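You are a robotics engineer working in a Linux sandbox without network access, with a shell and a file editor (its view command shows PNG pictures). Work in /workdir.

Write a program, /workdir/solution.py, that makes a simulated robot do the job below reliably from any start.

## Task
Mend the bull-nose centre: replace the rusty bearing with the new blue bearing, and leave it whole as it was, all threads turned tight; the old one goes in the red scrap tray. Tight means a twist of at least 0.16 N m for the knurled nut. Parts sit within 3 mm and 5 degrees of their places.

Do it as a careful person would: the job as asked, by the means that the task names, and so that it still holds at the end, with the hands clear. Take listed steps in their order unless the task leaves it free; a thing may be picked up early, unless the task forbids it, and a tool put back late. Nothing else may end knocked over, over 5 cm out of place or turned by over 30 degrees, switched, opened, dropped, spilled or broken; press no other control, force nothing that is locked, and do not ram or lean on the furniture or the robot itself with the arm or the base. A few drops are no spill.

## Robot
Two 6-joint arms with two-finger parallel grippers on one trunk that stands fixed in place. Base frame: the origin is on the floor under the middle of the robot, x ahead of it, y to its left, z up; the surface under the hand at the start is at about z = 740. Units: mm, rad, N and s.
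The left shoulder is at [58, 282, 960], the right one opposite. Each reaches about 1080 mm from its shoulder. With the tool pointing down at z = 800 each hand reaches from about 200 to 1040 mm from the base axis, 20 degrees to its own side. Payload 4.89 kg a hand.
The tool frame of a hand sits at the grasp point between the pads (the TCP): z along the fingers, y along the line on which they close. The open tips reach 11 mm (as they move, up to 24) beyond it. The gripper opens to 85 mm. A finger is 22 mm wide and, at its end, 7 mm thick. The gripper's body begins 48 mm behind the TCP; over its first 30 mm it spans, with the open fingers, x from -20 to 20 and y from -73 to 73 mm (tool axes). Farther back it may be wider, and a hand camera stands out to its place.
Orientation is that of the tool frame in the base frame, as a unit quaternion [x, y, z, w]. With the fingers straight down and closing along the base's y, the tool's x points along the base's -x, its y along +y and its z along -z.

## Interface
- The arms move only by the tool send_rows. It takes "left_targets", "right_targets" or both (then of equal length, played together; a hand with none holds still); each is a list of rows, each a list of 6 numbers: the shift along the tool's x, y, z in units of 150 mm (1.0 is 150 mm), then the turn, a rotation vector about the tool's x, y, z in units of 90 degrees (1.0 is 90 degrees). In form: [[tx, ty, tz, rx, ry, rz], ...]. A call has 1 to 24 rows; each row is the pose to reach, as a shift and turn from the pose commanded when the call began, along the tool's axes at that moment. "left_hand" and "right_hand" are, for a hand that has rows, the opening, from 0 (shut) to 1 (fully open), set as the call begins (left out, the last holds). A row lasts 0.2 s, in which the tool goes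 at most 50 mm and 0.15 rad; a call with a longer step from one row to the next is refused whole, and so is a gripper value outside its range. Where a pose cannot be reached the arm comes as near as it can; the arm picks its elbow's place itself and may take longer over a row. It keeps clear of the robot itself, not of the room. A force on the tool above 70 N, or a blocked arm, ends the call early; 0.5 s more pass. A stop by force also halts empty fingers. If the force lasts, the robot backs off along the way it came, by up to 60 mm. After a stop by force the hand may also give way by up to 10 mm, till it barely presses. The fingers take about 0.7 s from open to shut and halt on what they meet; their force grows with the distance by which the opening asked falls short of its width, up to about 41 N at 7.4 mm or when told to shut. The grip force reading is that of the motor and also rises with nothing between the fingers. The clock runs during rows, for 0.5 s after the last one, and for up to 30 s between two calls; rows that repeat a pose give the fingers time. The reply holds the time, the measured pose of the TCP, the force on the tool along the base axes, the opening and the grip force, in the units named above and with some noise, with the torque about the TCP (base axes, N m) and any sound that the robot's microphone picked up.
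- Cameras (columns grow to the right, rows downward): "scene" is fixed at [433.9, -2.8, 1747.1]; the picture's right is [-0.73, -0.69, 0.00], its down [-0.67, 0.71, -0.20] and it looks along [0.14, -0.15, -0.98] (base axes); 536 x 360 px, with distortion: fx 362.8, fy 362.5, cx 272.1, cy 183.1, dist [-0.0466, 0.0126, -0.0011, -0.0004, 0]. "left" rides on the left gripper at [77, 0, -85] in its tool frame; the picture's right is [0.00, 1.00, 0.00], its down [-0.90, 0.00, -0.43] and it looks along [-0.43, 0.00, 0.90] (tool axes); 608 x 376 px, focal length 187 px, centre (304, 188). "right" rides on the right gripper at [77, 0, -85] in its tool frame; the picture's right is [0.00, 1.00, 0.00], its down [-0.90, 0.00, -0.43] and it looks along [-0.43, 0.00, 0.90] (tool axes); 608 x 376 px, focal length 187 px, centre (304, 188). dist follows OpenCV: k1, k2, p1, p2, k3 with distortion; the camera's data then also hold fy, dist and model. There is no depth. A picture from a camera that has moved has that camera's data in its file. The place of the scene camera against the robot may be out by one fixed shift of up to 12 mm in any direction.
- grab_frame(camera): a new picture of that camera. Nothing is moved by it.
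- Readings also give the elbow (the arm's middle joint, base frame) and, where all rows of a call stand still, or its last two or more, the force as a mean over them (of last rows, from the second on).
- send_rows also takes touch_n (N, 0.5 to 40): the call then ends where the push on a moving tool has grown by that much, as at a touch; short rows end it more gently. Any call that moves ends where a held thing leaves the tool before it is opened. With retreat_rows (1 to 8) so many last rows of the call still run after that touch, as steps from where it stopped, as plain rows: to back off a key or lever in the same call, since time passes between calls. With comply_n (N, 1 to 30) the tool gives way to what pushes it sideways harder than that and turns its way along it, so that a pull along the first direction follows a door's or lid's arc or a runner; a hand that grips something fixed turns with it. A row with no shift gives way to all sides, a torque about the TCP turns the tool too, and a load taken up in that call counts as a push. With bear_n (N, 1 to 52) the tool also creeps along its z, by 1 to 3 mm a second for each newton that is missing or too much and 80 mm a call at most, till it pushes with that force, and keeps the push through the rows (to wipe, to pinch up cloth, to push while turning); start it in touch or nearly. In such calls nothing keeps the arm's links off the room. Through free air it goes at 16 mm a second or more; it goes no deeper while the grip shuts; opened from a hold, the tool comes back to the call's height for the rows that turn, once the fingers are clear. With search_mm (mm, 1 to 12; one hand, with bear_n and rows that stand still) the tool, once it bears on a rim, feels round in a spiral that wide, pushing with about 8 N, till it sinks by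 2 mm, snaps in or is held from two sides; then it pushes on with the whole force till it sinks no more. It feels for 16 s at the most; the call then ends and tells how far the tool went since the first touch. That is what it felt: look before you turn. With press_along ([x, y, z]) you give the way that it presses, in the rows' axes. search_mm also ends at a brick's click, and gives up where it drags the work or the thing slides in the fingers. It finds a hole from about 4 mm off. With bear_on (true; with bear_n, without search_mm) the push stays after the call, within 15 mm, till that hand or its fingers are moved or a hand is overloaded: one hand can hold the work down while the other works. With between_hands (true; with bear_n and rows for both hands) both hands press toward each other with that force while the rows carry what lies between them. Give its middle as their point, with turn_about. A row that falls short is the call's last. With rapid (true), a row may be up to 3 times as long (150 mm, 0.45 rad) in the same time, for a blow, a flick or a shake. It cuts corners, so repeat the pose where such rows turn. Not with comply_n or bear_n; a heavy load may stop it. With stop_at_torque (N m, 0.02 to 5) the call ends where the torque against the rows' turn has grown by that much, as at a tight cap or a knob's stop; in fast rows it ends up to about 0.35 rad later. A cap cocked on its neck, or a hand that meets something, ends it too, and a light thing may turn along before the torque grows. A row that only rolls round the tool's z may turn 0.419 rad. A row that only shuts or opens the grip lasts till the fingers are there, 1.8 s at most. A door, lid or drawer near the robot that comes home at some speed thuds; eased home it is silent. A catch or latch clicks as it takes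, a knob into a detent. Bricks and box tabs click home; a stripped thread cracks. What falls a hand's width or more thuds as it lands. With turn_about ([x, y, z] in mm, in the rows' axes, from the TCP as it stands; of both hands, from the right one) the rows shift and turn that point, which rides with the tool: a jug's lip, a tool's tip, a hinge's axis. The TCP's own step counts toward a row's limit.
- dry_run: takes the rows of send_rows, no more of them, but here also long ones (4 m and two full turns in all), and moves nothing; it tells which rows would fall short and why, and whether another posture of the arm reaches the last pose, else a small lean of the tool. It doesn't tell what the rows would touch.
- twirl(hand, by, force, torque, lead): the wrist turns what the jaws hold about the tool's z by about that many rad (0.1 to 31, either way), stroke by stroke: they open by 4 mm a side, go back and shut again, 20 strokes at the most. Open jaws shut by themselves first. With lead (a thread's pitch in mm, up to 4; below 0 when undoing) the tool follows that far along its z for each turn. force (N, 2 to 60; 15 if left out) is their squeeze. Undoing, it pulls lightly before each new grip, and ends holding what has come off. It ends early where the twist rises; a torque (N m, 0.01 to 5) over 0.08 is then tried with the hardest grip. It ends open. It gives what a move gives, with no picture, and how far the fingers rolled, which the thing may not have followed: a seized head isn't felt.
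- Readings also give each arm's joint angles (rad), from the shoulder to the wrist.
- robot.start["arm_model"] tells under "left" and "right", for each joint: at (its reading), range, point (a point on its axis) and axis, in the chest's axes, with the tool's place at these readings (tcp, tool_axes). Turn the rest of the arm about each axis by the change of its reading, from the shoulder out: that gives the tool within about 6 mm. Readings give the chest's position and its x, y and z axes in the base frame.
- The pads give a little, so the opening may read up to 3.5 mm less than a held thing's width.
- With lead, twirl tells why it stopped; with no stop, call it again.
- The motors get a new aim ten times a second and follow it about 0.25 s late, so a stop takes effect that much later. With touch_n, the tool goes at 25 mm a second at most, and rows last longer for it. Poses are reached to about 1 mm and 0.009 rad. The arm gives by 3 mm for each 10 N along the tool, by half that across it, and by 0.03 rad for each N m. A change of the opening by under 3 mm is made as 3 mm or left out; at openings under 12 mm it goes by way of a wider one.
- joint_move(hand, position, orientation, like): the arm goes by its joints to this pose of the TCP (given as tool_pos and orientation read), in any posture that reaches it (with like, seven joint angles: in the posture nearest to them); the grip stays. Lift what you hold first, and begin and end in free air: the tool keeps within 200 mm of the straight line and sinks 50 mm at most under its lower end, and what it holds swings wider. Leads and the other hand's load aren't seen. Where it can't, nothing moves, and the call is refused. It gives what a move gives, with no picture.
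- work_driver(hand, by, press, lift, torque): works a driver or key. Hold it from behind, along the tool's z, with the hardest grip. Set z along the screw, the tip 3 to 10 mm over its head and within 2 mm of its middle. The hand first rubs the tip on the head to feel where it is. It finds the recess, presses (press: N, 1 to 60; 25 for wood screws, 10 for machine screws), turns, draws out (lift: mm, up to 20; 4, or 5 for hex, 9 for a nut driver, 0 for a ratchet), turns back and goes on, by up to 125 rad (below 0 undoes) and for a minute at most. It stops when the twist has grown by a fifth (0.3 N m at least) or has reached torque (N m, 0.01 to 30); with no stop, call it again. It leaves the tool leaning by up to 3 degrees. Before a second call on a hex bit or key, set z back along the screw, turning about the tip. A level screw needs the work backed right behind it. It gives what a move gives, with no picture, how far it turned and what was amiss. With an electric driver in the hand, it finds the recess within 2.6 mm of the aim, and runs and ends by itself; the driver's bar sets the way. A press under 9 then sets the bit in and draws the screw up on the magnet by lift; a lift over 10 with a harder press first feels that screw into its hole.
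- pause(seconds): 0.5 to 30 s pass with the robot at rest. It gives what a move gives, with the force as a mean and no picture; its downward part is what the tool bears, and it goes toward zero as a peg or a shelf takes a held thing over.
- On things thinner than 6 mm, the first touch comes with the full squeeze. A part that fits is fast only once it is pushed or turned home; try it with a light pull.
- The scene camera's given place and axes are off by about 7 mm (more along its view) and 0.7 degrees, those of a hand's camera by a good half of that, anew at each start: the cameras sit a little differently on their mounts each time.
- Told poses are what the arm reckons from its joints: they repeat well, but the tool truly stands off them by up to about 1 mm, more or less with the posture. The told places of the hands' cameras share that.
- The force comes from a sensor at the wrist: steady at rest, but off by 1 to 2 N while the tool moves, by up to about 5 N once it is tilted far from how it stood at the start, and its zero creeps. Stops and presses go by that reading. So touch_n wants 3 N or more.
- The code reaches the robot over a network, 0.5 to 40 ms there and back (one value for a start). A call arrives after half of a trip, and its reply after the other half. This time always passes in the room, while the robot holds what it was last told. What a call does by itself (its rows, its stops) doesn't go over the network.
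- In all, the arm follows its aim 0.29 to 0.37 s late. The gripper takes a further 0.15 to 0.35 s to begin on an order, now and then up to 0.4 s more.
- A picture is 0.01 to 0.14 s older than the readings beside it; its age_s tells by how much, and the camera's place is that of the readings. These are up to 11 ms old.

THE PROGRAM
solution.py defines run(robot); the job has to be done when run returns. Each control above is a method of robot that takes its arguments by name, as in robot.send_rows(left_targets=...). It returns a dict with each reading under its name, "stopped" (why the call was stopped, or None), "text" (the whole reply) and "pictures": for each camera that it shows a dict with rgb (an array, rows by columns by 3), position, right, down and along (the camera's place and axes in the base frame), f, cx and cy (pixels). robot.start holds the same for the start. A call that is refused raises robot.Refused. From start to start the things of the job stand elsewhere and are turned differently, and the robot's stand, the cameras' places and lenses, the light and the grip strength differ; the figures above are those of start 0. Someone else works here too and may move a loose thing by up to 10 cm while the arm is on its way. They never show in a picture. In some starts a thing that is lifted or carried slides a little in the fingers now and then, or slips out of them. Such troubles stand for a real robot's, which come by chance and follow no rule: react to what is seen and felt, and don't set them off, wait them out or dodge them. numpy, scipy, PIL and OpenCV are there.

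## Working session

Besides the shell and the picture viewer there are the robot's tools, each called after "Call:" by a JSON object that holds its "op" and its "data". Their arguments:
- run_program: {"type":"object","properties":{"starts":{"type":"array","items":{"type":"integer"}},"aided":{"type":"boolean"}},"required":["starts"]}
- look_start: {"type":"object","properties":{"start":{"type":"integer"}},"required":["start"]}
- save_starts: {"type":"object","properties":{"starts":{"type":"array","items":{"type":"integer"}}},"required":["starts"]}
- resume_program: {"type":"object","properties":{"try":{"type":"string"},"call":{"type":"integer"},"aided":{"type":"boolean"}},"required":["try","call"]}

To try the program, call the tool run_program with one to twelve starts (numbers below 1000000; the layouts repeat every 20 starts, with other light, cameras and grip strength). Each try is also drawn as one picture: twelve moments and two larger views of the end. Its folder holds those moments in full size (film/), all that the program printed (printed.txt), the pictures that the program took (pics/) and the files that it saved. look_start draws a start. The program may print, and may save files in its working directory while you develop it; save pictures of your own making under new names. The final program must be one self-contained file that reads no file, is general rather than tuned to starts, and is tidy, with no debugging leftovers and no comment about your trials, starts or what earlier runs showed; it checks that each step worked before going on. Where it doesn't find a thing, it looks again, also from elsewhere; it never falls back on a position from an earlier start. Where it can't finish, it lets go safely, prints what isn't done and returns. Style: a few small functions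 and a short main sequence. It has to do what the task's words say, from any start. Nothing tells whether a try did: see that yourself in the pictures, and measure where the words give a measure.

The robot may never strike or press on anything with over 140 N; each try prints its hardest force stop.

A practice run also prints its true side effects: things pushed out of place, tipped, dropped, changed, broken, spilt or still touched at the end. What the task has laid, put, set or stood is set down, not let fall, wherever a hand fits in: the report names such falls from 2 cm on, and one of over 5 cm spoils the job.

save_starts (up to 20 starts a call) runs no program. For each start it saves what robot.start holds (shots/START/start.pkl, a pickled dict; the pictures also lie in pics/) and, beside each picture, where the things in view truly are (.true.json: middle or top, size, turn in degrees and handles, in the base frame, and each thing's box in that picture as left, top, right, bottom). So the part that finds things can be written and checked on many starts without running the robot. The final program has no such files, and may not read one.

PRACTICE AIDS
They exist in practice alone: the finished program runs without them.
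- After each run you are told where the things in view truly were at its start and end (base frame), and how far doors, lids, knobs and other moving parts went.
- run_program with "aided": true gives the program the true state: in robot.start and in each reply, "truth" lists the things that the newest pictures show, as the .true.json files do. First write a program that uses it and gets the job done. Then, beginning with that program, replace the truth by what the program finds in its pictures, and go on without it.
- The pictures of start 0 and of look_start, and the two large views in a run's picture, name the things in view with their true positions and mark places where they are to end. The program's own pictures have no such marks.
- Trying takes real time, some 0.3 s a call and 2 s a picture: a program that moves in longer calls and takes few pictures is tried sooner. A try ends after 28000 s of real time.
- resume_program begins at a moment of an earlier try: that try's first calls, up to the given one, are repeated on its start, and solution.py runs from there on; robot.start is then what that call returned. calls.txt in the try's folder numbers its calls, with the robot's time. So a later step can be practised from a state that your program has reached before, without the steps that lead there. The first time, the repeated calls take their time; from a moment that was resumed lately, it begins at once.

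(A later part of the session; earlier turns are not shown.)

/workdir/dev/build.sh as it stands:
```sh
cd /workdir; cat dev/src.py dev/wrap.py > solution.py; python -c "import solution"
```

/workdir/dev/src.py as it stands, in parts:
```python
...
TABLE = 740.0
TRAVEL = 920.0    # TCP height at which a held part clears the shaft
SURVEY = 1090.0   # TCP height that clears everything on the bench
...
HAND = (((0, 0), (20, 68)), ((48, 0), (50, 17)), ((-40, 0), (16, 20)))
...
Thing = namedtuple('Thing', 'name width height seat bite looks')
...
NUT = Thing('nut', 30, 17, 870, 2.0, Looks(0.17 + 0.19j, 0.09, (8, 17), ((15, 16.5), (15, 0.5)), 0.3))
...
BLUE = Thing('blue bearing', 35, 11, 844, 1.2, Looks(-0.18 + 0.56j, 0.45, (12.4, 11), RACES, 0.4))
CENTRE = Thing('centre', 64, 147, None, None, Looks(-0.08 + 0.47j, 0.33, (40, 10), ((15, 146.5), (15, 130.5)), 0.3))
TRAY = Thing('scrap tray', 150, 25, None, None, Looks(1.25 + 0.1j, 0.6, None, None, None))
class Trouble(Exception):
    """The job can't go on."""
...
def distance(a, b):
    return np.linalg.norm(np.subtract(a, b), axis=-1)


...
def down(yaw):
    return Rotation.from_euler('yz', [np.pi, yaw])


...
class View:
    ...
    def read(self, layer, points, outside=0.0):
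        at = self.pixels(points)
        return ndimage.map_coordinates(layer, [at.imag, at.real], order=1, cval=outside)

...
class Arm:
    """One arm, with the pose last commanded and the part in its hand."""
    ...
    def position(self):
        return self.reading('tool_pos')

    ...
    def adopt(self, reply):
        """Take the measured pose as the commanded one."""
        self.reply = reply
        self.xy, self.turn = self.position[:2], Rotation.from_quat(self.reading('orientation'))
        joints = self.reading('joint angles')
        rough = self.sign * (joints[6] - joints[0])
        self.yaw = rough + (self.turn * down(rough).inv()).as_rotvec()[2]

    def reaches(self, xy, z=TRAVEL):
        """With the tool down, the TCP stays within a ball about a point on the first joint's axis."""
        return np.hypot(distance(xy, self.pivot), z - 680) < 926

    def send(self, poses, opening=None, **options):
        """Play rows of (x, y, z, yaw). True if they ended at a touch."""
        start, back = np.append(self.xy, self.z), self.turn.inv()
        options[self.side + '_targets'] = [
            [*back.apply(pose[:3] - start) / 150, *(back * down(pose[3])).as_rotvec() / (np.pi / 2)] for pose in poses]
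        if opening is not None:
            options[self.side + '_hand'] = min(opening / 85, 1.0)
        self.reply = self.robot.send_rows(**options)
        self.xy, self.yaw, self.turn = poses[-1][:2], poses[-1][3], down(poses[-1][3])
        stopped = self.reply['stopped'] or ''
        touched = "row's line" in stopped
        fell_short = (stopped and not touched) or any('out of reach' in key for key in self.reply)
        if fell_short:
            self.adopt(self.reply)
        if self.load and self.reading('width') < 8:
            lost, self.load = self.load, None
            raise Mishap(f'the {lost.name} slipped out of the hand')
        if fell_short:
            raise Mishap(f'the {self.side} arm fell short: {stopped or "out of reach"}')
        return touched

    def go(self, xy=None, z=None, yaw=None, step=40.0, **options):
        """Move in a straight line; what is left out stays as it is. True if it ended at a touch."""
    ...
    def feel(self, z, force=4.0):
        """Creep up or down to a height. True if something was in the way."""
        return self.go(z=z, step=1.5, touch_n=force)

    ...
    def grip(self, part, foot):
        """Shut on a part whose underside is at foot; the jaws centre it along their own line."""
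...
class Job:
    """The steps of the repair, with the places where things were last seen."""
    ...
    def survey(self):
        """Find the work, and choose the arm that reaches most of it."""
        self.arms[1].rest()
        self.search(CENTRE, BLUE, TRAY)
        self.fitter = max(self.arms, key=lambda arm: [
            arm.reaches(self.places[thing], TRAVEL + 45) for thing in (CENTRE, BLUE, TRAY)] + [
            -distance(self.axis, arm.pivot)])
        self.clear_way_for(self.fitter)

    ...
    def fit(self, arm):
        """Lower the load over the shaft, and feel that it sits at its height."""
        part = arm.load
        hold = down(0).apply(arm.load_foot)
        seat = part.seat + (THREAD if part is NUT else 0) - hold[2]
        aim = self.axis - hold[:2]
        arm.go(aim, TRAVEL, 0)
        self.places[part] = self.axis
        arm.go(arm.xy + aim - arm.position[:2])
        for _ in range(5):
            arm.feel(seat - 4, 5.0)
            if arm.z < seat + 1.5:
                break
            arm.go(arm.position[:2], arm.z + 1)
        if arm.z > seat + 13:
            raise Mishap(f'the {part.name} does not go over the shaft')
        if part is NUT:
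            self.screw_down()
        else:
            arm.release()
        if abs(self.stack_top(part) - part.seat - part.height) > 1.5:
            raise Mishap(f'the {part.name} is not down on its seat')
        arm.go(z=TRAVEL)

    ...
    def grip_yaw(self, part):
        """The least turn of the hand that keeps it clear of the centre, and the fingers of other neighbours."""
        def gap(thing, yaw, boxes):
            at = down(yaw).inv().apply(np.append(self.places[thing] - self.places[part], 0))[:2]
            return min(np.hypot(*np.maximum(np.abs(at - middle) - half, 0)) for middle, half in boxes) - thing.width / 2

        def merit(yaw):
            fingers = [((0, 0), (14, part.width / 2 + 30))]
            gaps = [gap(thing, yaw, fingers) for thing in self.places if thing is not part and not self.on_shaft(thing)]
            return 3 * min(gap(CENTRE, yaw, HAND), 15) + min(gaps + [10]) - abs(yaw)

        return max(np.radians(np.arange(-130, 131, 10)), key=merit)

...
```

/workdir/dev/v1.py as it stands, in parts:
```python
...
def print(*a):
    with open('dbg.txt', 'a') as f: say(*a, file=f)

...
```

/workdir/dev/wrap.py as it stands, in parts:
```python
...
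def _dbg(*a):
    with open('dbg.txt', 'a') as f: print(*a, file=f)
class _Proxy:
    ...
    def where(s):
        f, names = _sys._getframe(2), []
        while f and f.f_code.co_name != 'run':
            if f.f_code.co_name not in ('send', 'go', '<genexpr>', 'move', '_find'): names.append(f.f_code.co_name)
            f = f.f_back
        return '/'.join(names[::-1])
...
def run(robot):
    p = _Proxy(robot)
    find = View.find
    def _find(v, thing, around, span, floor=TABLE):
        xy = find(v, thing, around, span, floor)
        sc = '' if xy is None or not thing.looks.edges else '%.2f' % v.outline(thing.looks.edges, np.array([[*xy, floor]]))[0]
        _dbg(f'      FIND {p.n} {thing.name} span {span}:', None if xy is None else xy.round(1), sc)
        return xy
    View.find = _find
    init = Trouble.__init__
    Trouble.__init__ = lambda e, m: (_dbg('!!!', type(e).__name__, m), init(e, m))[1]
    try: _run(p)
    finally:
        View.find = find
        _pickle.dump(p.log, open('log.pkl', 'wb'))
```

```bash
cd /workdir; cut -c1-200 runs/018_start23/dbg.txt
```

```text
  1 t=1 l survey/rest [531.7, 175.3, 1135.1] F=[-0.1, -0.2, 0.3] w=85.3   
  2 t=4 l survey/rest [430.1, 400.1, 1129.9] F=[-0.1, -0.2, 0.0] w=85.3   
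  3 t=5 r survey/search [639.8, -200.2, 1090.1] F=[0.0, 0.0, 0.2] w=85.3   
      TRUTH blue bearing [609.0, -70.0, 745.0] tilt 0
      TRUTH centre cone [690.0, 0.0, 839.0] tilt 0
      TRUTH brass clamp collar [690.0, 0.0, 862.0] tilt 0
      TRUTH knurled nut [690.0, 0.0, 878.0] tilt 0
      TRUTH red scrap tray [561.0, -267.0, 752.0] tilt 0
      FIND 4 centre span 420: [693.9   3. ] 0.46
      FIND 4 blue bearing span 420: [611.  -68.2] 0.58
      FIND 4 scrap tray span 420: [ 563.5 -268.7] 
  5 t=8 r survey/search [639.2, 79.6, 1089.2] F=[0.0, 0.2, 0.2] w=85.3   
      TRUTH leaflet [957.0, -5.0, 873.0] tilt 0
      FIND 6 centre span 420: [6.928e+02 5.000e-01] 0.48
      FIND 6 blue bearing span 420: [610.9 -69.3] 0.66
      FIND 6 scrap tray span 420: [ 563.7 -270.3] 
  7 t=10 r survey/clear_way_for/rest [639.4, 79.3, 1089.3] F=[-0.2, 0.0, 0.0] w=85.3   
  8 t=14 r survey/clear_way_for/rest [429.5, -400.4, 1130.6] F=[0.1, 0.4, -0.5] w=85.3   
  9 t=17 l gauge [692.3, 0.1, 945.2] F=[-0.1, 0.3, 0.0] w=85.3   
 10 t=20 l gauge/see_nut [692.1, 0.4, 936.2] F=[-0.1, -0.1, 0.5] w=46.2   
      FIND 11 nut span 24: [688.3   2.5] 0.44
 12 t=26 l gauge/see_nut [692.2, 0.4, 937.1] F=[-0.9, 0.4, 0.6] w=46.2   
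 13 t=27 l gauge/see_nut [692.2, 0.4, 937.1] F=[-0.1, 0.6, 0.0] w=46.2   
      FIND 14 nut span 24: [691.   -4.6] 0.45
 15 t=28 l gauge [689.3, -1.3, 937.2] F=[-0.1, 0.3, 0.1] w=46.2   
 16 t=32 l gauge [689.4, -1.4, 896.1] F=[-0.2, 0.6, 0.9] w=46.2   
 17 t=33 l gauge/grip/set_opening [689.2, -1.5, 896.2] F=[-1.2, 0.3, 1.0] w=29.6   
 18 t=35 l gauge/release/set_opening [689.2, -1.5, 896.2] F=[-0.6, 0.0, 0.9] w=43.9   
 19 t=38 l gauge [689.1, -1.6, 896.2] F=[-0.6, 0.4, 0.7] w=43.9   
 20 t=40 l gauge [689.1, -1.4, 895.2] F=[-0.3, 0.3, 0.4] w=43.9   
 21 t=42 l gauge/grip/set_opening [688.9, -0.1, 895.3] F=[-1.3, 4.2, 1.1] w=29.6   
 22 t=44 l gauge/release/set_opening [688.9, -0.0, 895.3] F=[-0.4, -0.1, -0.2] w=43.9   
 23 t=45 l gauge/see_nut [689.0, -0.3, 937.2] F=[-0.1, 0.1, 0.2] w=46.9   
      FIND 24 nut span 24: [685.2  -3.1] 0.47
 25 t=46 l fetch/stack_top [689.0, -0.2, 945.0] F=[-0.5, -0.2, -0.6] w=46.9   
 26 t=48 l fetch/stack_top [689.0, -0.2, 945.0] F=[-0.4, 0.1, -0.2] w=20.1   
 27 t=53 l fetch/stack_top/feel [689.3, -0.5, 910.9] F=[-0.5, 0.2, 0.7] w=20.1   
 28 t=54 l fetch/stack_top/feel [689.3, -0.6, 910.9] F=[-0.3, 0.3, 1.0] w=20.1 TOUCH  
 29 t=55 l fetch/stack_top [689.1, -0.4, 918.7] F=[0.0, 0.6, -0.7] w=20.1   
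 30 t=57 l fetch/take_off/set_opening [689.1, -0.4, 918.7] F=[0.3, 0.0, -0.5] w=45.9   
 31 t=58 l fetch/take_off [689.2, -0.3, 895.3] F=[-0.1, -0.2, 1.1] w=45.9   
 32 t=64 l fetch/take_off [689.2, -0.4, 895.3] F=[-0.1, 0.3, 0.4] w=45.9   
 33 t=65 l fetch/take_off [689.1, -0.4, 895.3] F=[0.1, 0.0, -0.1] w=45.9   
 34 t=67 l fetch/take_off/grip/set_opening [689.1, -0.0, 895.4] F=[0.0, 0.6, 0.4] w=29.2   
 35 t=72 l fetch/take_off/turn_nut [689.7, -0.2, 895.9] F=[0.2, 0.9, 0.9] w=28.9   
 36 t=77 l fetch/take_off/turn_nut [689.0, 0.3, 896.4] F=[1.6, 3.4, 0.0] w=28.9   
 37 t=78 l fetch/take_off/turn_nut/feel [689.0, 0.3, 896.4] F=[0.6, 0.7, -0.4] w=28.9 TOUCH  
 38 t=80 l fetch/take_off/release/set_opening [688.5, -0.8, 896.5] F=[0.1, 0.1, 0.2] w=43.2   
 39 t=85 l fetch/take_off [689.1, -0.5, 896.6] F=[-0.1, 0.1, 0.5] w=43.2   
 40 t=90 l fetch/take_off [689.1, -0.6, 896.4] F=[-0.2, 0.0, 0.4] w=43.2   
 41 t=92 l fetch/take_off/grip/set_opening [689.1, -0.1, 896.5] F=[0.0, 1.9, 0.5] w=28.9   
 42 t=97 l fetch/take_off/turn_nut [689.5, -0.1, 897.4] F=[-0.3, 0.0, 0.4] w=28.9   
 43 t=101 l fetch/take_off/turn_nut [689.4, 0.0, 897.9] F=[0.0, -0.6, -0.2] w=28.9   
 44 t=103 l fetch/take_off/turn_nut/feel [689.4, 0.0, 897.9] F=[-0.1, 0.0, -1.4] w=28.9 TOUCH  
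 45 t=104 l fetch/take_off/release/set_opening [689.4, 0.0, 897.9] F=[0.2, -0.6, -0.1] w=43.2   
 46 t=110 l fetch/take_off [689.2, -0.1, 897.9] F=[0.2, 0.1, -0.3] w=43.2   
 47 t=114 l fetch/take_off [689.1, -0.3, 897.8] F=[0.1, -0.5, 0.4] w=43.2   
 48 t=116 l fetch/take_off/grip/set_opening [689.1, -0.1, 897.8] F=[0.4, 0.7, 0.5] w=29.2   
 49 t=121 l fetch/take_off/turn_nut [689.4, 0.0, 898.5] F=[-0.4, -0.1, 0.3] w=28.9   
 50 t=125 l fetch/take_off/turn_nut [689.1, 0.0, 899.0] F=[0.4, -0.3, 0.2] w=28.9   
 51 t=127 l fetch/take_off/turn_nut/feel [689.1, 0.0, 899.0] F=[-0.2, 0.0, -1.2] w=28.9 TOUCH  
 52 t=128 l fetch/take_off/release/set_opening [689.1, 0.0, 899.0] F=[0.4, -0.2, 0.1] w=43.2   
 53 t=134 l fetch/take_off [689.1, 0.0, 899.0] F=[0.1, 0.4, 0.5] w=43.2   
 54 t=138 l fetch/take_off [689.1, -0.1, 898.7] F=[0.1, 0.3, 0.3] w=43.2   
 55 t=140 l fetch/take_off/grip/set_opening [689.1, -0.1, 898.8] F=[0.2, 0.1, 0.7] w=29.2   
 56 t=145 l fetch/take_off/turn_nut [689.4, 0.0, 899.5] F=[-0.1, 0.2, 1.1] w=29.2   
 57 t=150 l fetch/take_off/turn_nut [689.1, 0.1, 900.4] F=[0.3, 0.0, 0.5] w=29.2   
 58 t=151 l fetch/take_off/turn_nut/feel [689.1, 0.1, 900.4] F=[0.1, 0.1, -0.6] w=28.9 TOUCH  
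 59 t=153 l fetch/take_off/release/set_opening [689.1, 0.2, 900.4] F=[0.0, 0.0, -0.1] w=43.2   
 60 t=158 l fetch/take_off [688.9, 0.2, 900.4] F=[0.1, -0.1, 0.4] w=43.2   
 61 t=162 l fetch/take_off [688.9, -0.1, 900.5] F=[0.3, 0.2, 0.3] w=43.2   
 62 t=164 l fetch/take_off/grip/set_opening [688.9, 0.0, 900.6] F=[0.1, 0.6, 0.4] w=29.2   
 63 t=169 l fetch/take_off/turn_nut [689.5, -0.3, 901.2] F=[0.4, 0.7, 0.2] w=29.2   
 64 t=174 l fetch/take_off/turn_nut [688.8, -0.0, 901.3] F=[2.1, 3.2, 0.6] w=29.2   
 65 t=175 l fetch/take_off/turn_nut/feel [688.8, -0.0, 901.4] F=[0.7, 1.1, -1.0] w=29.2 TOUCH  
 66 t=177 l fetch/take_off/release/set_opening [688.8, -0.0, 901.4] F=[0.5, 0.6, 0.4] w=43.5   
 67 t=182 l fetch/take_off [688.9, -0.0, 901.6] F=[0.1, 0.4, 0.2] w=43.5   
 68 t=187 l fetch/take_off [688.6, -0.5, 901.2] F=[0.1, -0.1, 0.4] w=43.5   
 69 t=188 l fetch/take_off/grip/set_opening [688.6, -0.4, 901.2] F=[-0.1, 0.5, 0.6] w=29.2   
 70 t=194 l fetch/take_off/turn_nut [689.8, -0.3, 902.2] F=[0.3, -0.3, 0.6] w=29.2   
 71 t=198 l fetch/take_off/turn_nut [688.7, 0.3, 902.7] F=[-1.6, 4.2, 0.9] w=29.2   
 72 t=200 l fetch/take_off/turn_nut/feel [688.7, 0.3, 902.7] F=[0.7, 0.9, -0.4] w=29.2 TOUCH  
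 73 t=201 l fetch/take_off/release/set_opening [688.7, 0.3, 902.7] F=[0.5, -0.2, 0.3] w=43.5   
 74 t=207 l fetch/take_off [688.7, -0.5, 903.0] F=[0.3, -0.2, 0.4] w=43.5   
 75 t=211 l fetch/take_off [688.6, -0.7, 902.5] F=[0.1, 0.3, 0.1] w=43.5   
 76 t=213 l fetch/take_off/grip/set_opening [688.7, -0.1, 902.5] F=[-0.6, 0.4, 0.8] w=29.6   
 77 t=218 l fetch/take_off/turn_nut [689.1, -0.3, 902.8] F=[0.2, -0.1, 0.9] w=29.6   
 78 t=223 l fetch/take_off/turn_nut [689.2, -0.1, 903.7] F=[0.2, -0.2, -0.6] w=29.6   
 79 t=225 l fetch/take_off/turn_nut/feel [689.5, -0.1, 909.8] F=[0.7, -0.4, -1.0] w=29.6   
 80 t=226 l fetch/take_off [689.4, -0.1, 919.8] F=[0.4, 0.1, -0.6] w=29.6   
      TRUTH knurled nut [690.0, 0.0, 903.0] tilt 0
 82 t=230 l park/set_down [669.1, -136.5, 920.4] F=[-0.5, 0.5, -0.3] w=29.6   
 83 t=232 l park/set_down [668.7, -136.2, 785.8] F=[-0.2, -0.2, 0.0] w=29.6   
 84 t=236 l park/set_down/feel [669.2, -136.7, 764.9] F=[0.0, 0.2, 1.4] w=29.6 TOUCH  
 85 t=238 l park/set_down/release/set_opening [669.2, -136.7, 764.9] F=[-0.3, 0.3, 0.5] w=43.5   
 86 t=239 l park/set_down [668.7, -136.4, 807.1] F=[0.3, 0.2, -0.4] w=43.5   
      TRUTH knurled nut [670.0, -136.0, 748.0] tilt 0
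      FIND 87 nut span 12: [ 669.2 -136.2] 0.37
 88 t=241 l park/set_down [669.1, -136.6, 919.8] F=[0.4, -0.5, 0.0] w=43.5   
 89 t=242 l fetch/stack_top [668.9, -136.8, 945.3] F=[-0.3, -0.2, 0.3] w=43.5   
 90 t=243 l fetch/stack_top [689.4, 0.0, 945.1] F=[-0.3, -0.1, 0.4] w=19.7   
 91 t=249 l fetch/stack_top/feel [689.6, -0.6, 911.0] F=[0.4, 0.0, 0.8] w=19.7   
 92 t=252 l fetch/stack_top/feel [689.2, -0.6, 892.8] F=[0.6, 0.3, 1.7] w=19.7 TOUCH  
 93 t=253 l fetch/stack_top [688.9, -0.5, 900.7] F=[0.7, 0.0, 0.5] w=19.7   
 94 t=255 l fetch/take_off/set_opening [688.9, -0.5, 900.7] F=[0.4, -0.3, 0.2] w=49.6   
 95 t=256 l fetch/take_off [689.1, -0.8, 883.5] F=[0.2, -0.1, 0.8] w=49.6   
 96 t=258 l fetch/take_off/grip/set_opening [689.2, -0.5, 883.7] F=[0.0, 0.5, 2.9] w=34.0   
 97 t=260 l fetch/take_off [688.8, -0.3, 919.8] F=[0.0, 0.3, -0.4] w=34.0   
      TRUTH brass clamp collar [690.0, 0.0, 898.0] tilt 0
      TRUTH rusty bearing [690.0, 0.0, 849.0] tilt 0
 99 t=262 l park/set_down [645.0, 128.2, 919.3] F=[-0.1, -0.2, -0.1] w=34.0   
100 t=264 l park/set_down [644.8, 127.6, 788.9] F=[0.6, 0.3, -0.2] w=34.0   
101 t=268 l park/set_down/feel [644.9, 127.7, 769.1] F=[0.2, -0.1, 1.0] w=34.0 TOUCH  
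102 t=269 l park/set_down/release/set_opening [644.9, 127.7, 769.1] F=[0.1, -0.1, 0.4] w=47.9   
103 t=270 l park/set_down [645.2, 127.6, 803.9] F=[0.4, -0.6, 0.1] w=47.9   
      TRUTH brass clamp collar [646.0, 128.0, 747.0] tilt 0
      FIND 104 collar span 12: [645.7 127.5] 0.66
105 t=272 l park/set_down [645.2, 127.6, 920.0] F=[0.3, -0.2, -0.2] w=47.9   
106 t=273 l fetch/stack_top [645.0, 127.7, 944.9] F=[0.4, -0.2, -0.1] w=47.9   
107 t=275 l fetch/stack_top [689.2, -0.3, 944.6] F=[0.0, 0.4, 0.5] w=20.1   
108 t=280 l fetch/stack_top/feel [689.7, -0.3, 910.9] F=[0.5, 0.4, 1.0] w=20.1   
109 t=285 l fetch/stack_top/feel [689.0, -0.3, 882.6] F=[0.1, -0.5, 1.7] w=20.1 TOUCH  
110 t=286 l fetch/stack_top [688.5, -0.2, 890.5] F=[0.3, 0.1, 0.0] w=20.1   
111 t=288 l fetch/take_off/set_opening [688.5, -0.2, 890.5] F=[0.1, 0.6, 0.1] w=74.1   
112 t=290 l fetch/take_off [688.9, -0.4, 844.1] F=[0.1, -0.4, -0.3] w=74.1   
113 t=292 l fetch/take_off/grip/set_opening [689.0, -0.3, 844.1] F=[0.3, -0.3, -0.5] w=58.1   
114 t=295 l fetch/take_off [688.9, -0.4, 919.7] F=[0.9, 0.4, -4.8] w=58.1   
      TRUTH thrust bearing [690.0, 0.0, 824.0] tilt 0
      TRUTH centre cone [690.0, 0.0, 915.0] tilt 1
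116 t=297 l park/set_down [652.6, 227.8, 920.0] F=[-0.1, -0.3, -4.3] w=58.1   
117 t=299 l park/set_down [652.8, 228.4, 784.9] F=[0.2, 0.1, -3.8] w=58.1   
118 t=303 l park/set_down/feel [653.0, 227.6, 764.3] F=[0.5, -0.1, -2.1] w=58.1 TOUCH  
119 t=305 l park/set_down/release/set_opening [653.0, 227.6, 764.3] F=[0.0, 0.0, 0.6] w=72.4   
120 t=306 l park/set_down [652.7, 227.4, 829.3] F=[0.3, 0.2, -0.1] w=72.4   
      TRUTH centre cone [654.0, 228.0, 759.0] tilt 0
      TRUTH red star knob [700.0, 600.0, 752.0] tilt 0
      TRUTH bronze roller [800.0, 625.0, 756.0] tilt 0
      FIND 121 cone span 12: [653.4 227.7] 0.48
122 t=308 l park/set_down [652.6, 227.6, 919.7] F=[0.4, -0.1, 0.0] w=72.4   
123 t=309 l fetch/stack_top [653.0, 227.6, 945.4] F=[0.2, 0.0, -0.2] w=72.4   
124 t=311 l fetch/stack_top [689.2, -0.5, 944.9] F=[0.4, 0.0, 0.6] w=20.1   
125 t=316 l fetch/stack_top/feel [689.8, -0.6, 911.1] F=[-0.2, -0.1, 1.0] w=20.1   
126 t=322 l fetch/stack_top/feel [688.6, -0.4, 878.7] F=[0.0, -0.1, 1.1] w=20.1 TOUCH  
127 t=323 l fetch/stack_top [689.3, -0.6, 886.6] F=[-0.1, -0.2, 0.2] w=20.1   
128 t=324 l fetch/take_off/set_opening [689.3, -0.6, 886.6] F=[-0.4, -0.2, 0.4] w=50.7   
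129 t=326 l fetch/take_off [688.6, -0.4, 868.1] F=[0.5, -0.4, 0.3] w=50.7   
130 t=328 l fetch/take_off/grip/set_opening [688.7, -0.4, 868.2] F=[0.5, 0.1, 0.3] w=34.7   
131 t=330 l fetch/take_off [688.6, -0.3, 919.2] F=[0.4, 0.2, -0.3] w=34.7   
132 t=332 l scrap/hover [563.5, -270.5, 920.4] F=[0.3, 0.1, -0.4] w=34.7   
      TRUTH spacer sleeve [690.0, 0.0, 837.0] tilt 0
      TRUTH rusty bearing [565.0, -270.0, 902.0] tilt 1
      FIND 133 scrap tray span 130: [ 562.2 -267.6] 
134 t=334 l scrap/set_down [562.7, -267.9, 920.5] F=[0.0, -0.8, 0.4] w=34.7   
135 t=335 l scrap/set_down [562.1, -267.7, 783.9] F=[0.0, 0.1, 0.2] w=34.7   
136 t=338 l scrap/set_down/feel [562.1, -267.8, 768.0] F=[-0.1, 0.2, 1.2] w=34.7 TOUCH  
137 t=340 l scrap/set_down/release/set_opening [562.1, -267.8, 768.1] F=[0.3, -0.1, 0.0] w=49.0   
138 t=341 l scrap/set_down [562.2, -267.6, 800.9] F=[0.4, -0.2, 0.1] w=49.0   
      TRUTH rusty bearing [564.0, -268.0, 749.0] tilt 0
      FIND 139 rusty bearing span 12: [ 564.8 -266. ] 0.50
140 t=343 l scrap/set_down [562.0, -268.1, 920.1] F=[0.5, 0.0, 0.4] w=49.0   
141 t=345 l fetch/pick_up/hover [610.6, -69.5, 919.9] F=[0.1, -0.2, -0.2] w=49.0   
      FIND 142 blue bearing span 130: [606.1 -70.5] 0.73
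143 t=346 l fetch/pick_up [606.3, -70.6, 919.8] F=[0.7, -0.1, 0.1] w=54.7   
144 t=348 l fetch/pick_up [605.7, -70.7, 800.9] F=[-0.1, -0.2, 0.6] w=54.7   
      FIND 145 blue bearing span 12: [609.3 -70.2] 0.66
146 t=349 l fetch/pick_up [608.9, -70.6, 801.1] F=[-0.2, -0.4, 0.1] w=54.7   
147 t=352 l fetch/pick_up [608.8, -70.7, 764.2] F=[-0.5, 0.0, 0.7] w=54.7   
148 t=354 l fetch/pick_up/grip/set_opening [608.8, -70.7, 764.2] F=[-0.4, 0.2, 0.6] w=34.7   
149 t=356 l fetch/pick_up [609.2, -70.7, 920.5] F=[0.6, 0.0, -0.4] w=34.7   
150 t=358 l fit [688.3, -0.1, 919.5] F=[0.0, -0.5, -0.8] w=34.7   
151 t=359 l fit [688.1, -0.2, 919.6] F=[0.1, -0.1, -0.6] w=34.7   
152 t=364 l fit/feel [690.2, -0.3, 888.1] F=[1.8, 1.0, -0.4] w=34.7 TOUCH  
153 t=365 l fit [689.9, -0.4, 889.2] F=[0.5, -0.3, 0.2] w=34.7   
154 t=369 l fit/feel [690.1, -0.2, 868.2] F=[0.2, 0.1, 1.4] w=34.7 TOUCH  
155 t=371 l fit/release/set_opening [690.1, -0.2, 868.2] F=[0.4, -0.1, 0.5] w=49.0   
156 t=372 l fit/stack_top [689.9, -0.3, 945.2] F=[-0.1, 0.1, 0.5] w=49.0   
157 t=374 l fit/stack_top [689.1, 0.0, 945.3] F=[-0.3, 0.4, 0.0] w=19.7   
158 t=379 l fit/stack_top/feel [689.0, 0.2, 910.8] F=[0.4, -0.1, 0.1] w=19.7   
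159 t=385 l fit/stack_top/feel [689.1, -0.2, 878.9] F=[0.0, -0.1, 3.3] w=19.7   
160 t=386 l fit/stack_top/feel [689.0, -0.2, 878.9] F=[0.6, -0.1, 1.9] w=19.7 TOUCH  
161 t=387 l fit/stack_top [689.0, -0.2, 886.3] F=[0.4, 0.0, 0.0] w=19.7   
162 t=388 l fit [689.0, -0.2, 920.4] F=[0.4, -0.2, -0.3] w=19.7   
163 t=390 l fetch/pick_up/hover [652.3, 227.9, 920.5] F=[0.1, -0.4, 0.6] w=19.7   
      TRUTH blue bearing [690.0, 0.0, 849.0] tilt 0
      FIND 164 cone span 130: [651.6 227.9] 0.63
165 t=392 l fetch/pick_up [650.4, 227.3, 920.4] F=[0.3, -0.5, 0.1] w=77.9   
166 t=394 l fetch/pick_up [651.5, 227.7, 829.0] F=[0.2, -0.4, 0.7] w=77.9   
      FIND 167 cone span 12: [653.4 227.8] 0.49
168 t=395 l fetch/pick_up [652.7, 228.3, 829.0] F=[0.0, 0.0, 0.5] w=77.9   
169 t=399 l fetch/pick_up [653.4, 227.7, 764.1] F=[0.2, -0.2, 0.6] w=77.9   
170 t=402 l fetch/pick_up/grip/set_opening [653.4, 227.7, 764.1] F=[0.1, -0.4, 0.7] w=58.1   
171 t=404 l fetch/pick_up [652.5, 228.0, 920.3] F=[0.6, -0.4, -4.4] w=58.1   
172 t=406 l fit [689.2, -0.6, 919.1] F=[0.0, 0.0, -4.0] w=58.1   
173 t=407 l fit [689.3, 0.1, 919.3] F=[-0.1, -0.2, -4.0] w=58.1   
174 t=412 l fit/feel [689.9, 0.2, 885.1] F=[0.3, -0.4, -3.4] w=58.1   
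175 t=418 l fit/feel [689.6, 0.3, 850.6] F=[-0.2, -0.3, -3.2] w=58.1   
176 t=420 l fit/feel [689.7, 0.2, 844.1] F=[0.5, -0.1, -2.0] w=58.1 TOUCH  
177 t=422 l fit/release/set_opening [689.7, 0.2, 844.1] F=[0.0, -0.1, 0.2] w=72.4   
178 t=423 l fit/stack_top [689.1, 0.4, 944.9] F=[0.0, 0.1, 0.0] w=72.4   
179 t=425 l fit/stack_top [688.8, -0.1, 945.2] F=[-0.2, 0.0, 0.0] w=20.1   
180 t=430 l fit/stack_top/feel [689.1, -0.5, 910.6] F=[0.3, -0.3, 0.6] w=20.1   
181 t=435 l fit/stack_top/feel [689.3, -0.9, 882.9] F=[0.1, -0.6, 1.4] w=20.1 TOUCH  
182 t=436 l fit/stack_top [689.5, -0.7, 891.0] F=[0.1, 0.2, -0.2] w=20.1   
183 t=438 l fit [689.1, -0.7, 919.9] F=[0.6, 0.0, 0.2] w=20.1   
184 t=439 l fetch/pick_up/hover [644.9, 127.7, 919.6] F=[-0.1, -0.9, 0.2] w=20.1   
      TRUTH centre cone [690.0, 1.0, 839.0] tilt 0
      FIND 185 collar span 130: [643.8 127.7] 0.72
186 t=441 l fetch/pick_up [643.2, 127.0, 919.8] F=[0.2, -0.5, 0.4] w=54.1   
187 t=442 l fetch/pick_up [644.3, 127.6, 803.5] F=[-0.3, -0.4, 0.7] w=54.1   
      TRUTH brass clamp collar [655.0, 77.0, 747.0] tilt 0
      FIND 188 collar span 12: None 
!!! Mishap the collar is no longer there
189 t=444 l free_hands [643.1, 126.8, 920.4] F=[-0.2, -0.5, -0.4] w=54.1   
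190 t=445 l fetch/pick_up/hover [643.1, 126.8, 920.1] F=[-0.3, 0.0, -0.3] w=54.1   
      FIND 191 collar span 130: [652.3  75.7] 0.72
192 t=447 l fetch/pick_up/hover [651.9, 75.4, 919.7] F=[0.4, 0.2, 1.0] w=54.1   
      FIND 193 collar span 130: [652.4  77.2] 0.70
194 t=448 l fetch/pick_up [652.7, 77.0, 919.6] F=[-0.1, 0.2, -0.1] w=54.1   
195 t=450 l fetch/pick_up [652.7, 77.2, 804.2] F=[0.0, -0.1, 0.7] w=54.1   
      FIND 196 collar span 12: [655.5  76.6] 0.65
197 t=451 l fetch/pick_up [655.8, 76.5, 804.1] F=[-0.1, -0.3, 0.0] w=54.1   
198 t=454 l fetch/pick_up [656.0, 76.5, 768.1] F=[0.1, 0.0, 0.9] w=54.1   
199 t=456 l fetch/pick_up/grip/set_opening [656.2, 76.3, 769.8] F=[-1.2, 0.4, 5.1] w=33.3   
200 t=458 l fetch/pick_up [655.4, 76.4, 918.2] F=[-0.2, 0.5, -0.9] w=33.3   
201 t=459 l fit [690.0, -0.6, 919.9] F=[-0.6, 0.3, -1.0] w=33.3   
202 t=460 l fit [689.9, -0.4, 920.0] F=[-0.3, 0.5, -0.9] w=33.3   
203 t=466 l fit/feel [691.0, 0.2, 887.8] F=[2.7, -1.5, 0.5] w=33.3   
204 t=467 l fit/feel [691.3, 0.4, 884.8] F=[1.6, -0.3, 1.4] w=33.3 TOUCH  
205 t=469 l fit/release/set_opening [690.1, 1.0, 884.8] F=[0.2, -0.2, 0.5] w=47.3   
206 t=470 l fit/stack_top [690.2, -0.3, 945.3] F=[0.2, -0.5, -0.6] w=47.3   
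207 t=472 l fit/stack_top [690.2, -0.3, 945.2] F=[-0.1, -0.5, -0.5] w=20.4   
208 t=477 l fit/stack_top/feel [689.4, 0.0, 910.6] F=[0.4, -0.3, 0.3] w=20.4   
209 t=481 l fit/stack_top/feel [690.0, -0.3, 893.0] F=[0.0, -0.5, 1.2] w=20.4 TOUCH  
210 t=482 l fit/stack_top [689.7, -0.1, 901.1] F=[0.0, 0.1, -0.4] w=20.4   
211 t=483 l fit [689.5, -0.4, 919.6] F=[0.0, 0.0, -0.6] w=20.4   
212 t=485 l fetch/pick_up/hover [669.4, -136.3, 920.4] F=[0.5, 0.8, 0.1] w=20.4   
      TRUTH brass clamp collar [690.0, 0.0, 862.0] tilt 0
      FIND 213 nut span 130: [ 667.9 -135.9] 0.49
214 t=487 l fetch/pick_up [668.4, -135.8, 920.0] F=[0.2, 0.7, 0.4] w=50.3   
215 t=488 l fetch/pick_up [668.8, -136.1, 806.8] F=[0.1, 0.4, 0.6] w=50.3   
      FIND 216 nut span 12: [ 668.8 -136.6] 0.43
217 t=489 l fetch/pick_up [669.7, -136.7, 807.1] F=[0.6, 0.7, 0.2] w=50.3   
218 t=492 l fetch/pick_up [670.7, -137.2, 766.1] F=[0.1, 0.2, 0.5] w=50.3   
219 t=494 l fetch/pick_up/grip/set_opening [670.7, -137.2, 766.2] F=[0.7, 0.0, 0.9] w=29.6   
220 t=496 l fetch/pick_up [669.3, -136.4, 919.2] F=[0.3, -0.2, -0.9] w=29.6   
221 t=498 l fit [691.0, -0.6, 920.5] F=[0.0, -0.3, -0.2] w=29.6   
222 t=499 l fit [691.3, 0.4, 920.1] F=[0.4, -0.1, -0.3] w=29.6   
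223 t=503 l fit/feel [691.2, -0.0, 904.0] F=[0.5, -0.6, 0.8] w=29.6 TOUCH  
224 t=507 l fit/screw_down/turn_nut [688.5, -1.6, 903.4] F=[-7.8, -3.1, 5.5] w=29.6   
225 t=508 l fit/screw_down/turn_nut/feel [688.5, -1.6, 903.4] F=[0.7, -0.3, 0.3] w=29.2 TOUCH  
226 t=510 l fit/screw_down/release/set_opening [688.5, -1.6, 903.4] F=[0.7, 0.1, 0.2] w=43.5   
227 t=511 l fit/screw_down [687.0, -2.1, 902.5] F=[0.7, 0.4, 0.2] w=43.5   
228 t=579 l fit/screw_down [689.2, -0.2, 899.9] F=[0.0, -0.1, 0.2] w=44.5   ['fingers rolled: 16.755', 'strokes: 6']
229 t=653 l fit/screw_down [689.0, 0.0, 898.7] F=[0.4, -0.3, 0.3] w=43.9   ['fingers rolled: 13.352', 'strokes: 7', 'stopped: the twist at the wrist rose to the torque asked for']
230 t=654 l fit/stack_top [688.9, 0.1, 944.9] F=[1.2, 0.1, -0.1] w=43.9   
231 t=656 l fit/stack_top [688.9, 0.1, 944.9] F=[0.0, 0.0, -0.1] w=20.1   
232 t=661 l fit/stack_top/feel [689.3, -0.3, 911.2] F=[0.0, -0.1, 0.5] w=20.1   
233 t=662 l fit/stack_top/feel [689.2, -0.4, 910.7] F=[0.6, 0.2, 1.5] w=20.4 TOUCH  
234 t=663 l fit/stack_top [689.4, -0.2, 918.8] F=[0.8, 0.3, 0.1] w=20.4   
235 t=664 l fit [689.3, -0.4, 920.0] F=[0.6, 0.0, -0.1] w=20.4   
236 t=666 r withdraw/rest [429.6, -400.1, 1130.7] F=[-0.1, -0.4, 0.3] w=85.3   
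237 t=667 r withdraw/rest [429.7, -400.1, 1129.8] F=[-0.1, 0.1, 0.4] w=85.3   
238 t=668 l withdraw/rest [689.3, -0.5, 929.7] F=[0.1, 0.3, 0.5] w=20.4   
239 t=671 l withdraw/rest [431.3, 401.5, 1129.5] F=[1.0, 0.1, 0.0] w=20.1   
```

View /workdir/runs/018_start23/film.png

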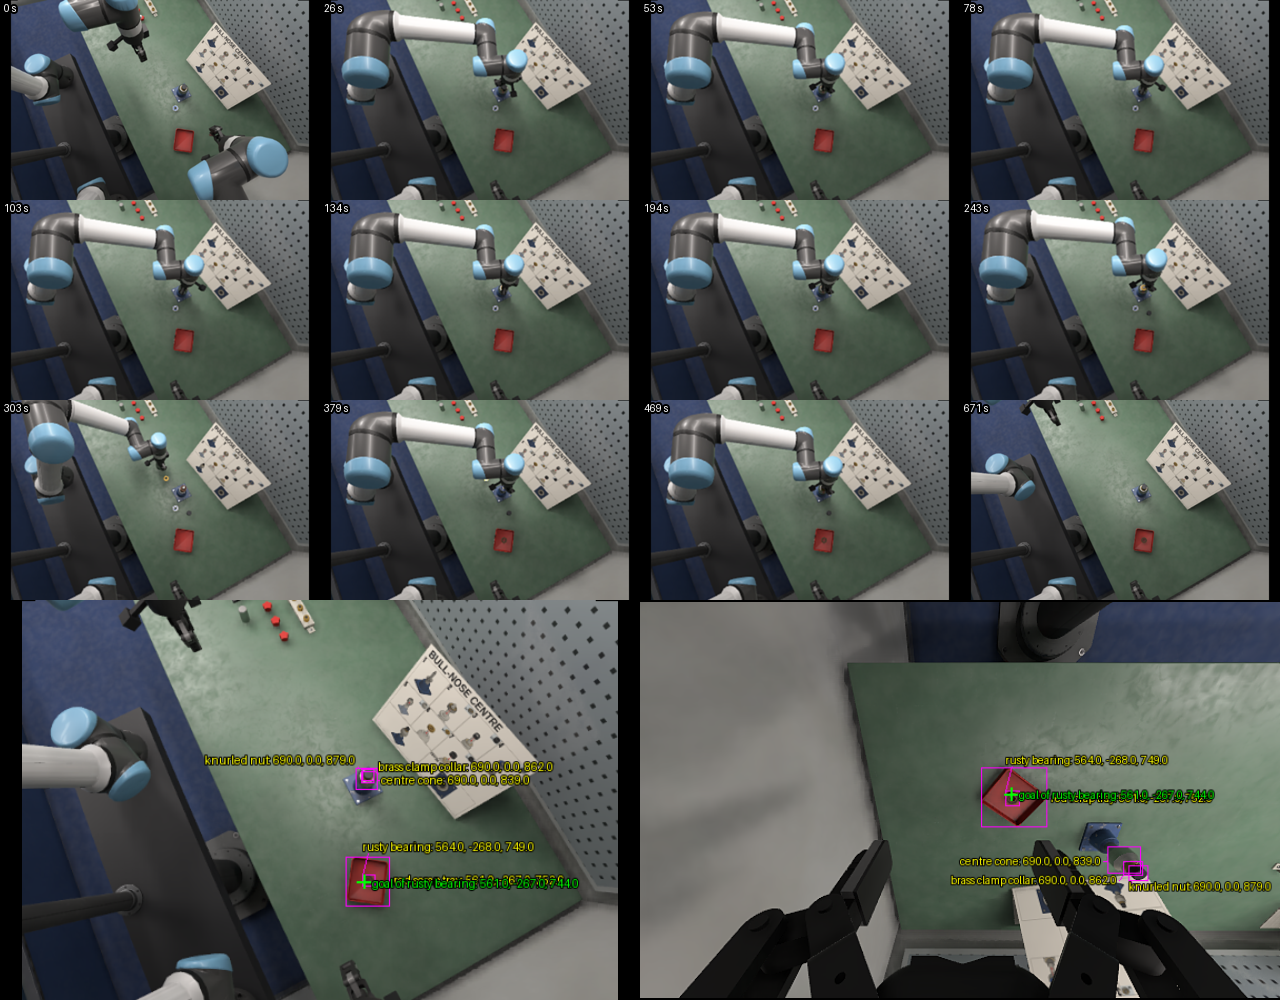

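```bash
cd /workdir/dev; python - <<'E'
s=open('src.py').read()
def rep(a,b):
    global s
    assert s.count(a)==1,(a,s.count(a))
    s=s.replace(a,b)
rep("TRAVEL = 920.0 ","TRAVEL = 925.0 ")
rep("""        if fell_short:
            self.adopt(self.reply)
""","""        if fell_short:
            self.adopt(self.reply)
        elif touched:
            self.xy = self.position[:2]
""")
rep("""        self.fitter = max(self.arms, key=lambda arm: [
            arm.reaches(self.places[thing], TRAVEL + 45) for thing in (CENTRE, BLUE, TRAY)] + [
            -distance(self.axis, arm.pivot)])
""","""        self.fitter = max(self.arms, key=lambda arm: [
            arm.reaches(self.places[thing], TRAVEL + 45) for thing in (CENTRE, BLUE, TRAY)])
""")
rep("""        arm.go(arm.xy + aim - arm.position[:2])
        for _ in range(5):
            arm.feel(seat - 4, 5.0)
            if arm.z < seat + 1.5:
                break
            arm.go(arm.position[:2], arm.z + 1)
""","""        arm.feel(TRAVEL - 10)
        arm.go(arm.xy + aim - arm.position[:2], arm.z - 2)
        for _ in range(5):
            arm.feel(seat - 4, 5.0)
            if arm.z < seat + 1.5:
                break
            arm.go(z=arm.z + 1)
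""")
a=s.index("        def gap(thing, yaw, boxes):"); b=s.index("        return max(np.radians")
s=s[:a]+'''        def gap(yaw, boxes, xy, radius):
            at = down(yaw).inv().apply(np.append(xy - self.places[part], 0))[:2]
            return min(np.hypot(*np.maximum(np.abs(at - middle) - half, 0)) for middle, half in boxes) - radius

        def merit(yaw):
            fingers = [((0, 0), (12, part.width / 2 + 25))]
            gaps = [gap(yaw, fingers, xy, thing.width / 2) for thing, xy in self.places.items() if thing is not part]
            return 3 * min(gap(yaw, HAND, self.axis, 32), 15) + min(*gaps, 10) - abs(yaw)

'''+s[b:]
rep("Thing('centre', 64,","Thing('centre', 140,")
rep('''"""The least turn of the hand that keeps it clear of the centre, and the fingers of other neighbours."""''','''"""The least turn that keeps the hand clear of the stack, and the fingers clear of all neighbours."""''')
open('src.py','w').write(s)
w=open('wrap.py').read()
w=w.replace("""    init = Trouble.__init__""","""    grip = Arm.grip
    Arm.grip = lambda a, part, foot: (grip(a, part, foot), _dbg(f'      GRIP {part.name} foot {a.load_foot.round(1)} yaw {a.yaw:.2f}'))[0]
    fit = Job.fit
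    def fit_(j, a):
        _dbg(f'      FIT {a.load.name} aim', (j.axis - down(0).apply(a.load_foot)[:2]).round(1).tolist(), 'seat %.1f' % (a.load.seat + 8 * (a.load is NUT) + a.load_foot[2])); return fit(j, a)
    Job.fit = fit_
    init = Trouble.__init__""").replace("'move', '_find')","'move', '_find', '<lambda>', 'fit_', 'set_opening')")
open('wrap.py','w').write(w)
E
cat > summ.py <<'E'
import sys,glob,re,numpy as np
for f in sorted(glob.glob(f'/workdir/runs/{sys.argv[1]}*/dbg.txt')):
    L=open(f).read().split('\n'); out=[]; fits=[]; cur=None; low={}
    for i,l in enumerate(L):
        m=re.match(r'\s*(\d+) t=(\d+) (\w) (\S+) \[(.*?)\] F=\[(.*?)\] w=(\S+)(.*)',l)
        if l.startswith('!!!'): out.append(f'{last[1]} {last[4]} {l[:200]}')
        if 'TRUTH' in l and int(l.split()[-1])>3: out.append(f'{last[1]} {l.strip()}')
        if 'FIT' in l:
            q=re.match(r'\s*FIT (.*) aim \[(.*)\] seat (.*)',l); cur=dict(name=q[1][:4],aim=np.array(q[2].split(','),float),seat=float(q[3]),st=[]); fits.append(cur)
        q=re.match(r'\s*FIND \d+ (.*) span (\d+): \[.*\] (\d\.\d+)',l)
        if q: low[q[1][:4]]=min(low.get(q[1][:4],1),float(q[3]))
        if m:
            last=m; p=np.array(m[5].split(','),float); F=np.array(m[6].split(','),float)
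            if m[4]=='fit/feel' and 'TOUCH' in m[8]: cur['st'].append(round(float(p[2]-cur['seat']),1)); cur['err']=(p[:2]-cur['aim']).round(1)
            if np.abs(F).max()>9: out.append('FORCE '+l[:120])
            if "['" in m[8] and 'fingers rolled' not in m[8]: out.append(l[:330])
            if m[4].startswith('gauge'): side=m[3]
    print(f.split('/')[-2],side,' '.join(f"{c['name']}{c.get('err')}{c['st']}" for c in fits),'' if len(sys.argv)<3 else low)
    for o in out: print('     ',o)
E
sh build.sh
```

```text
(no output)
```

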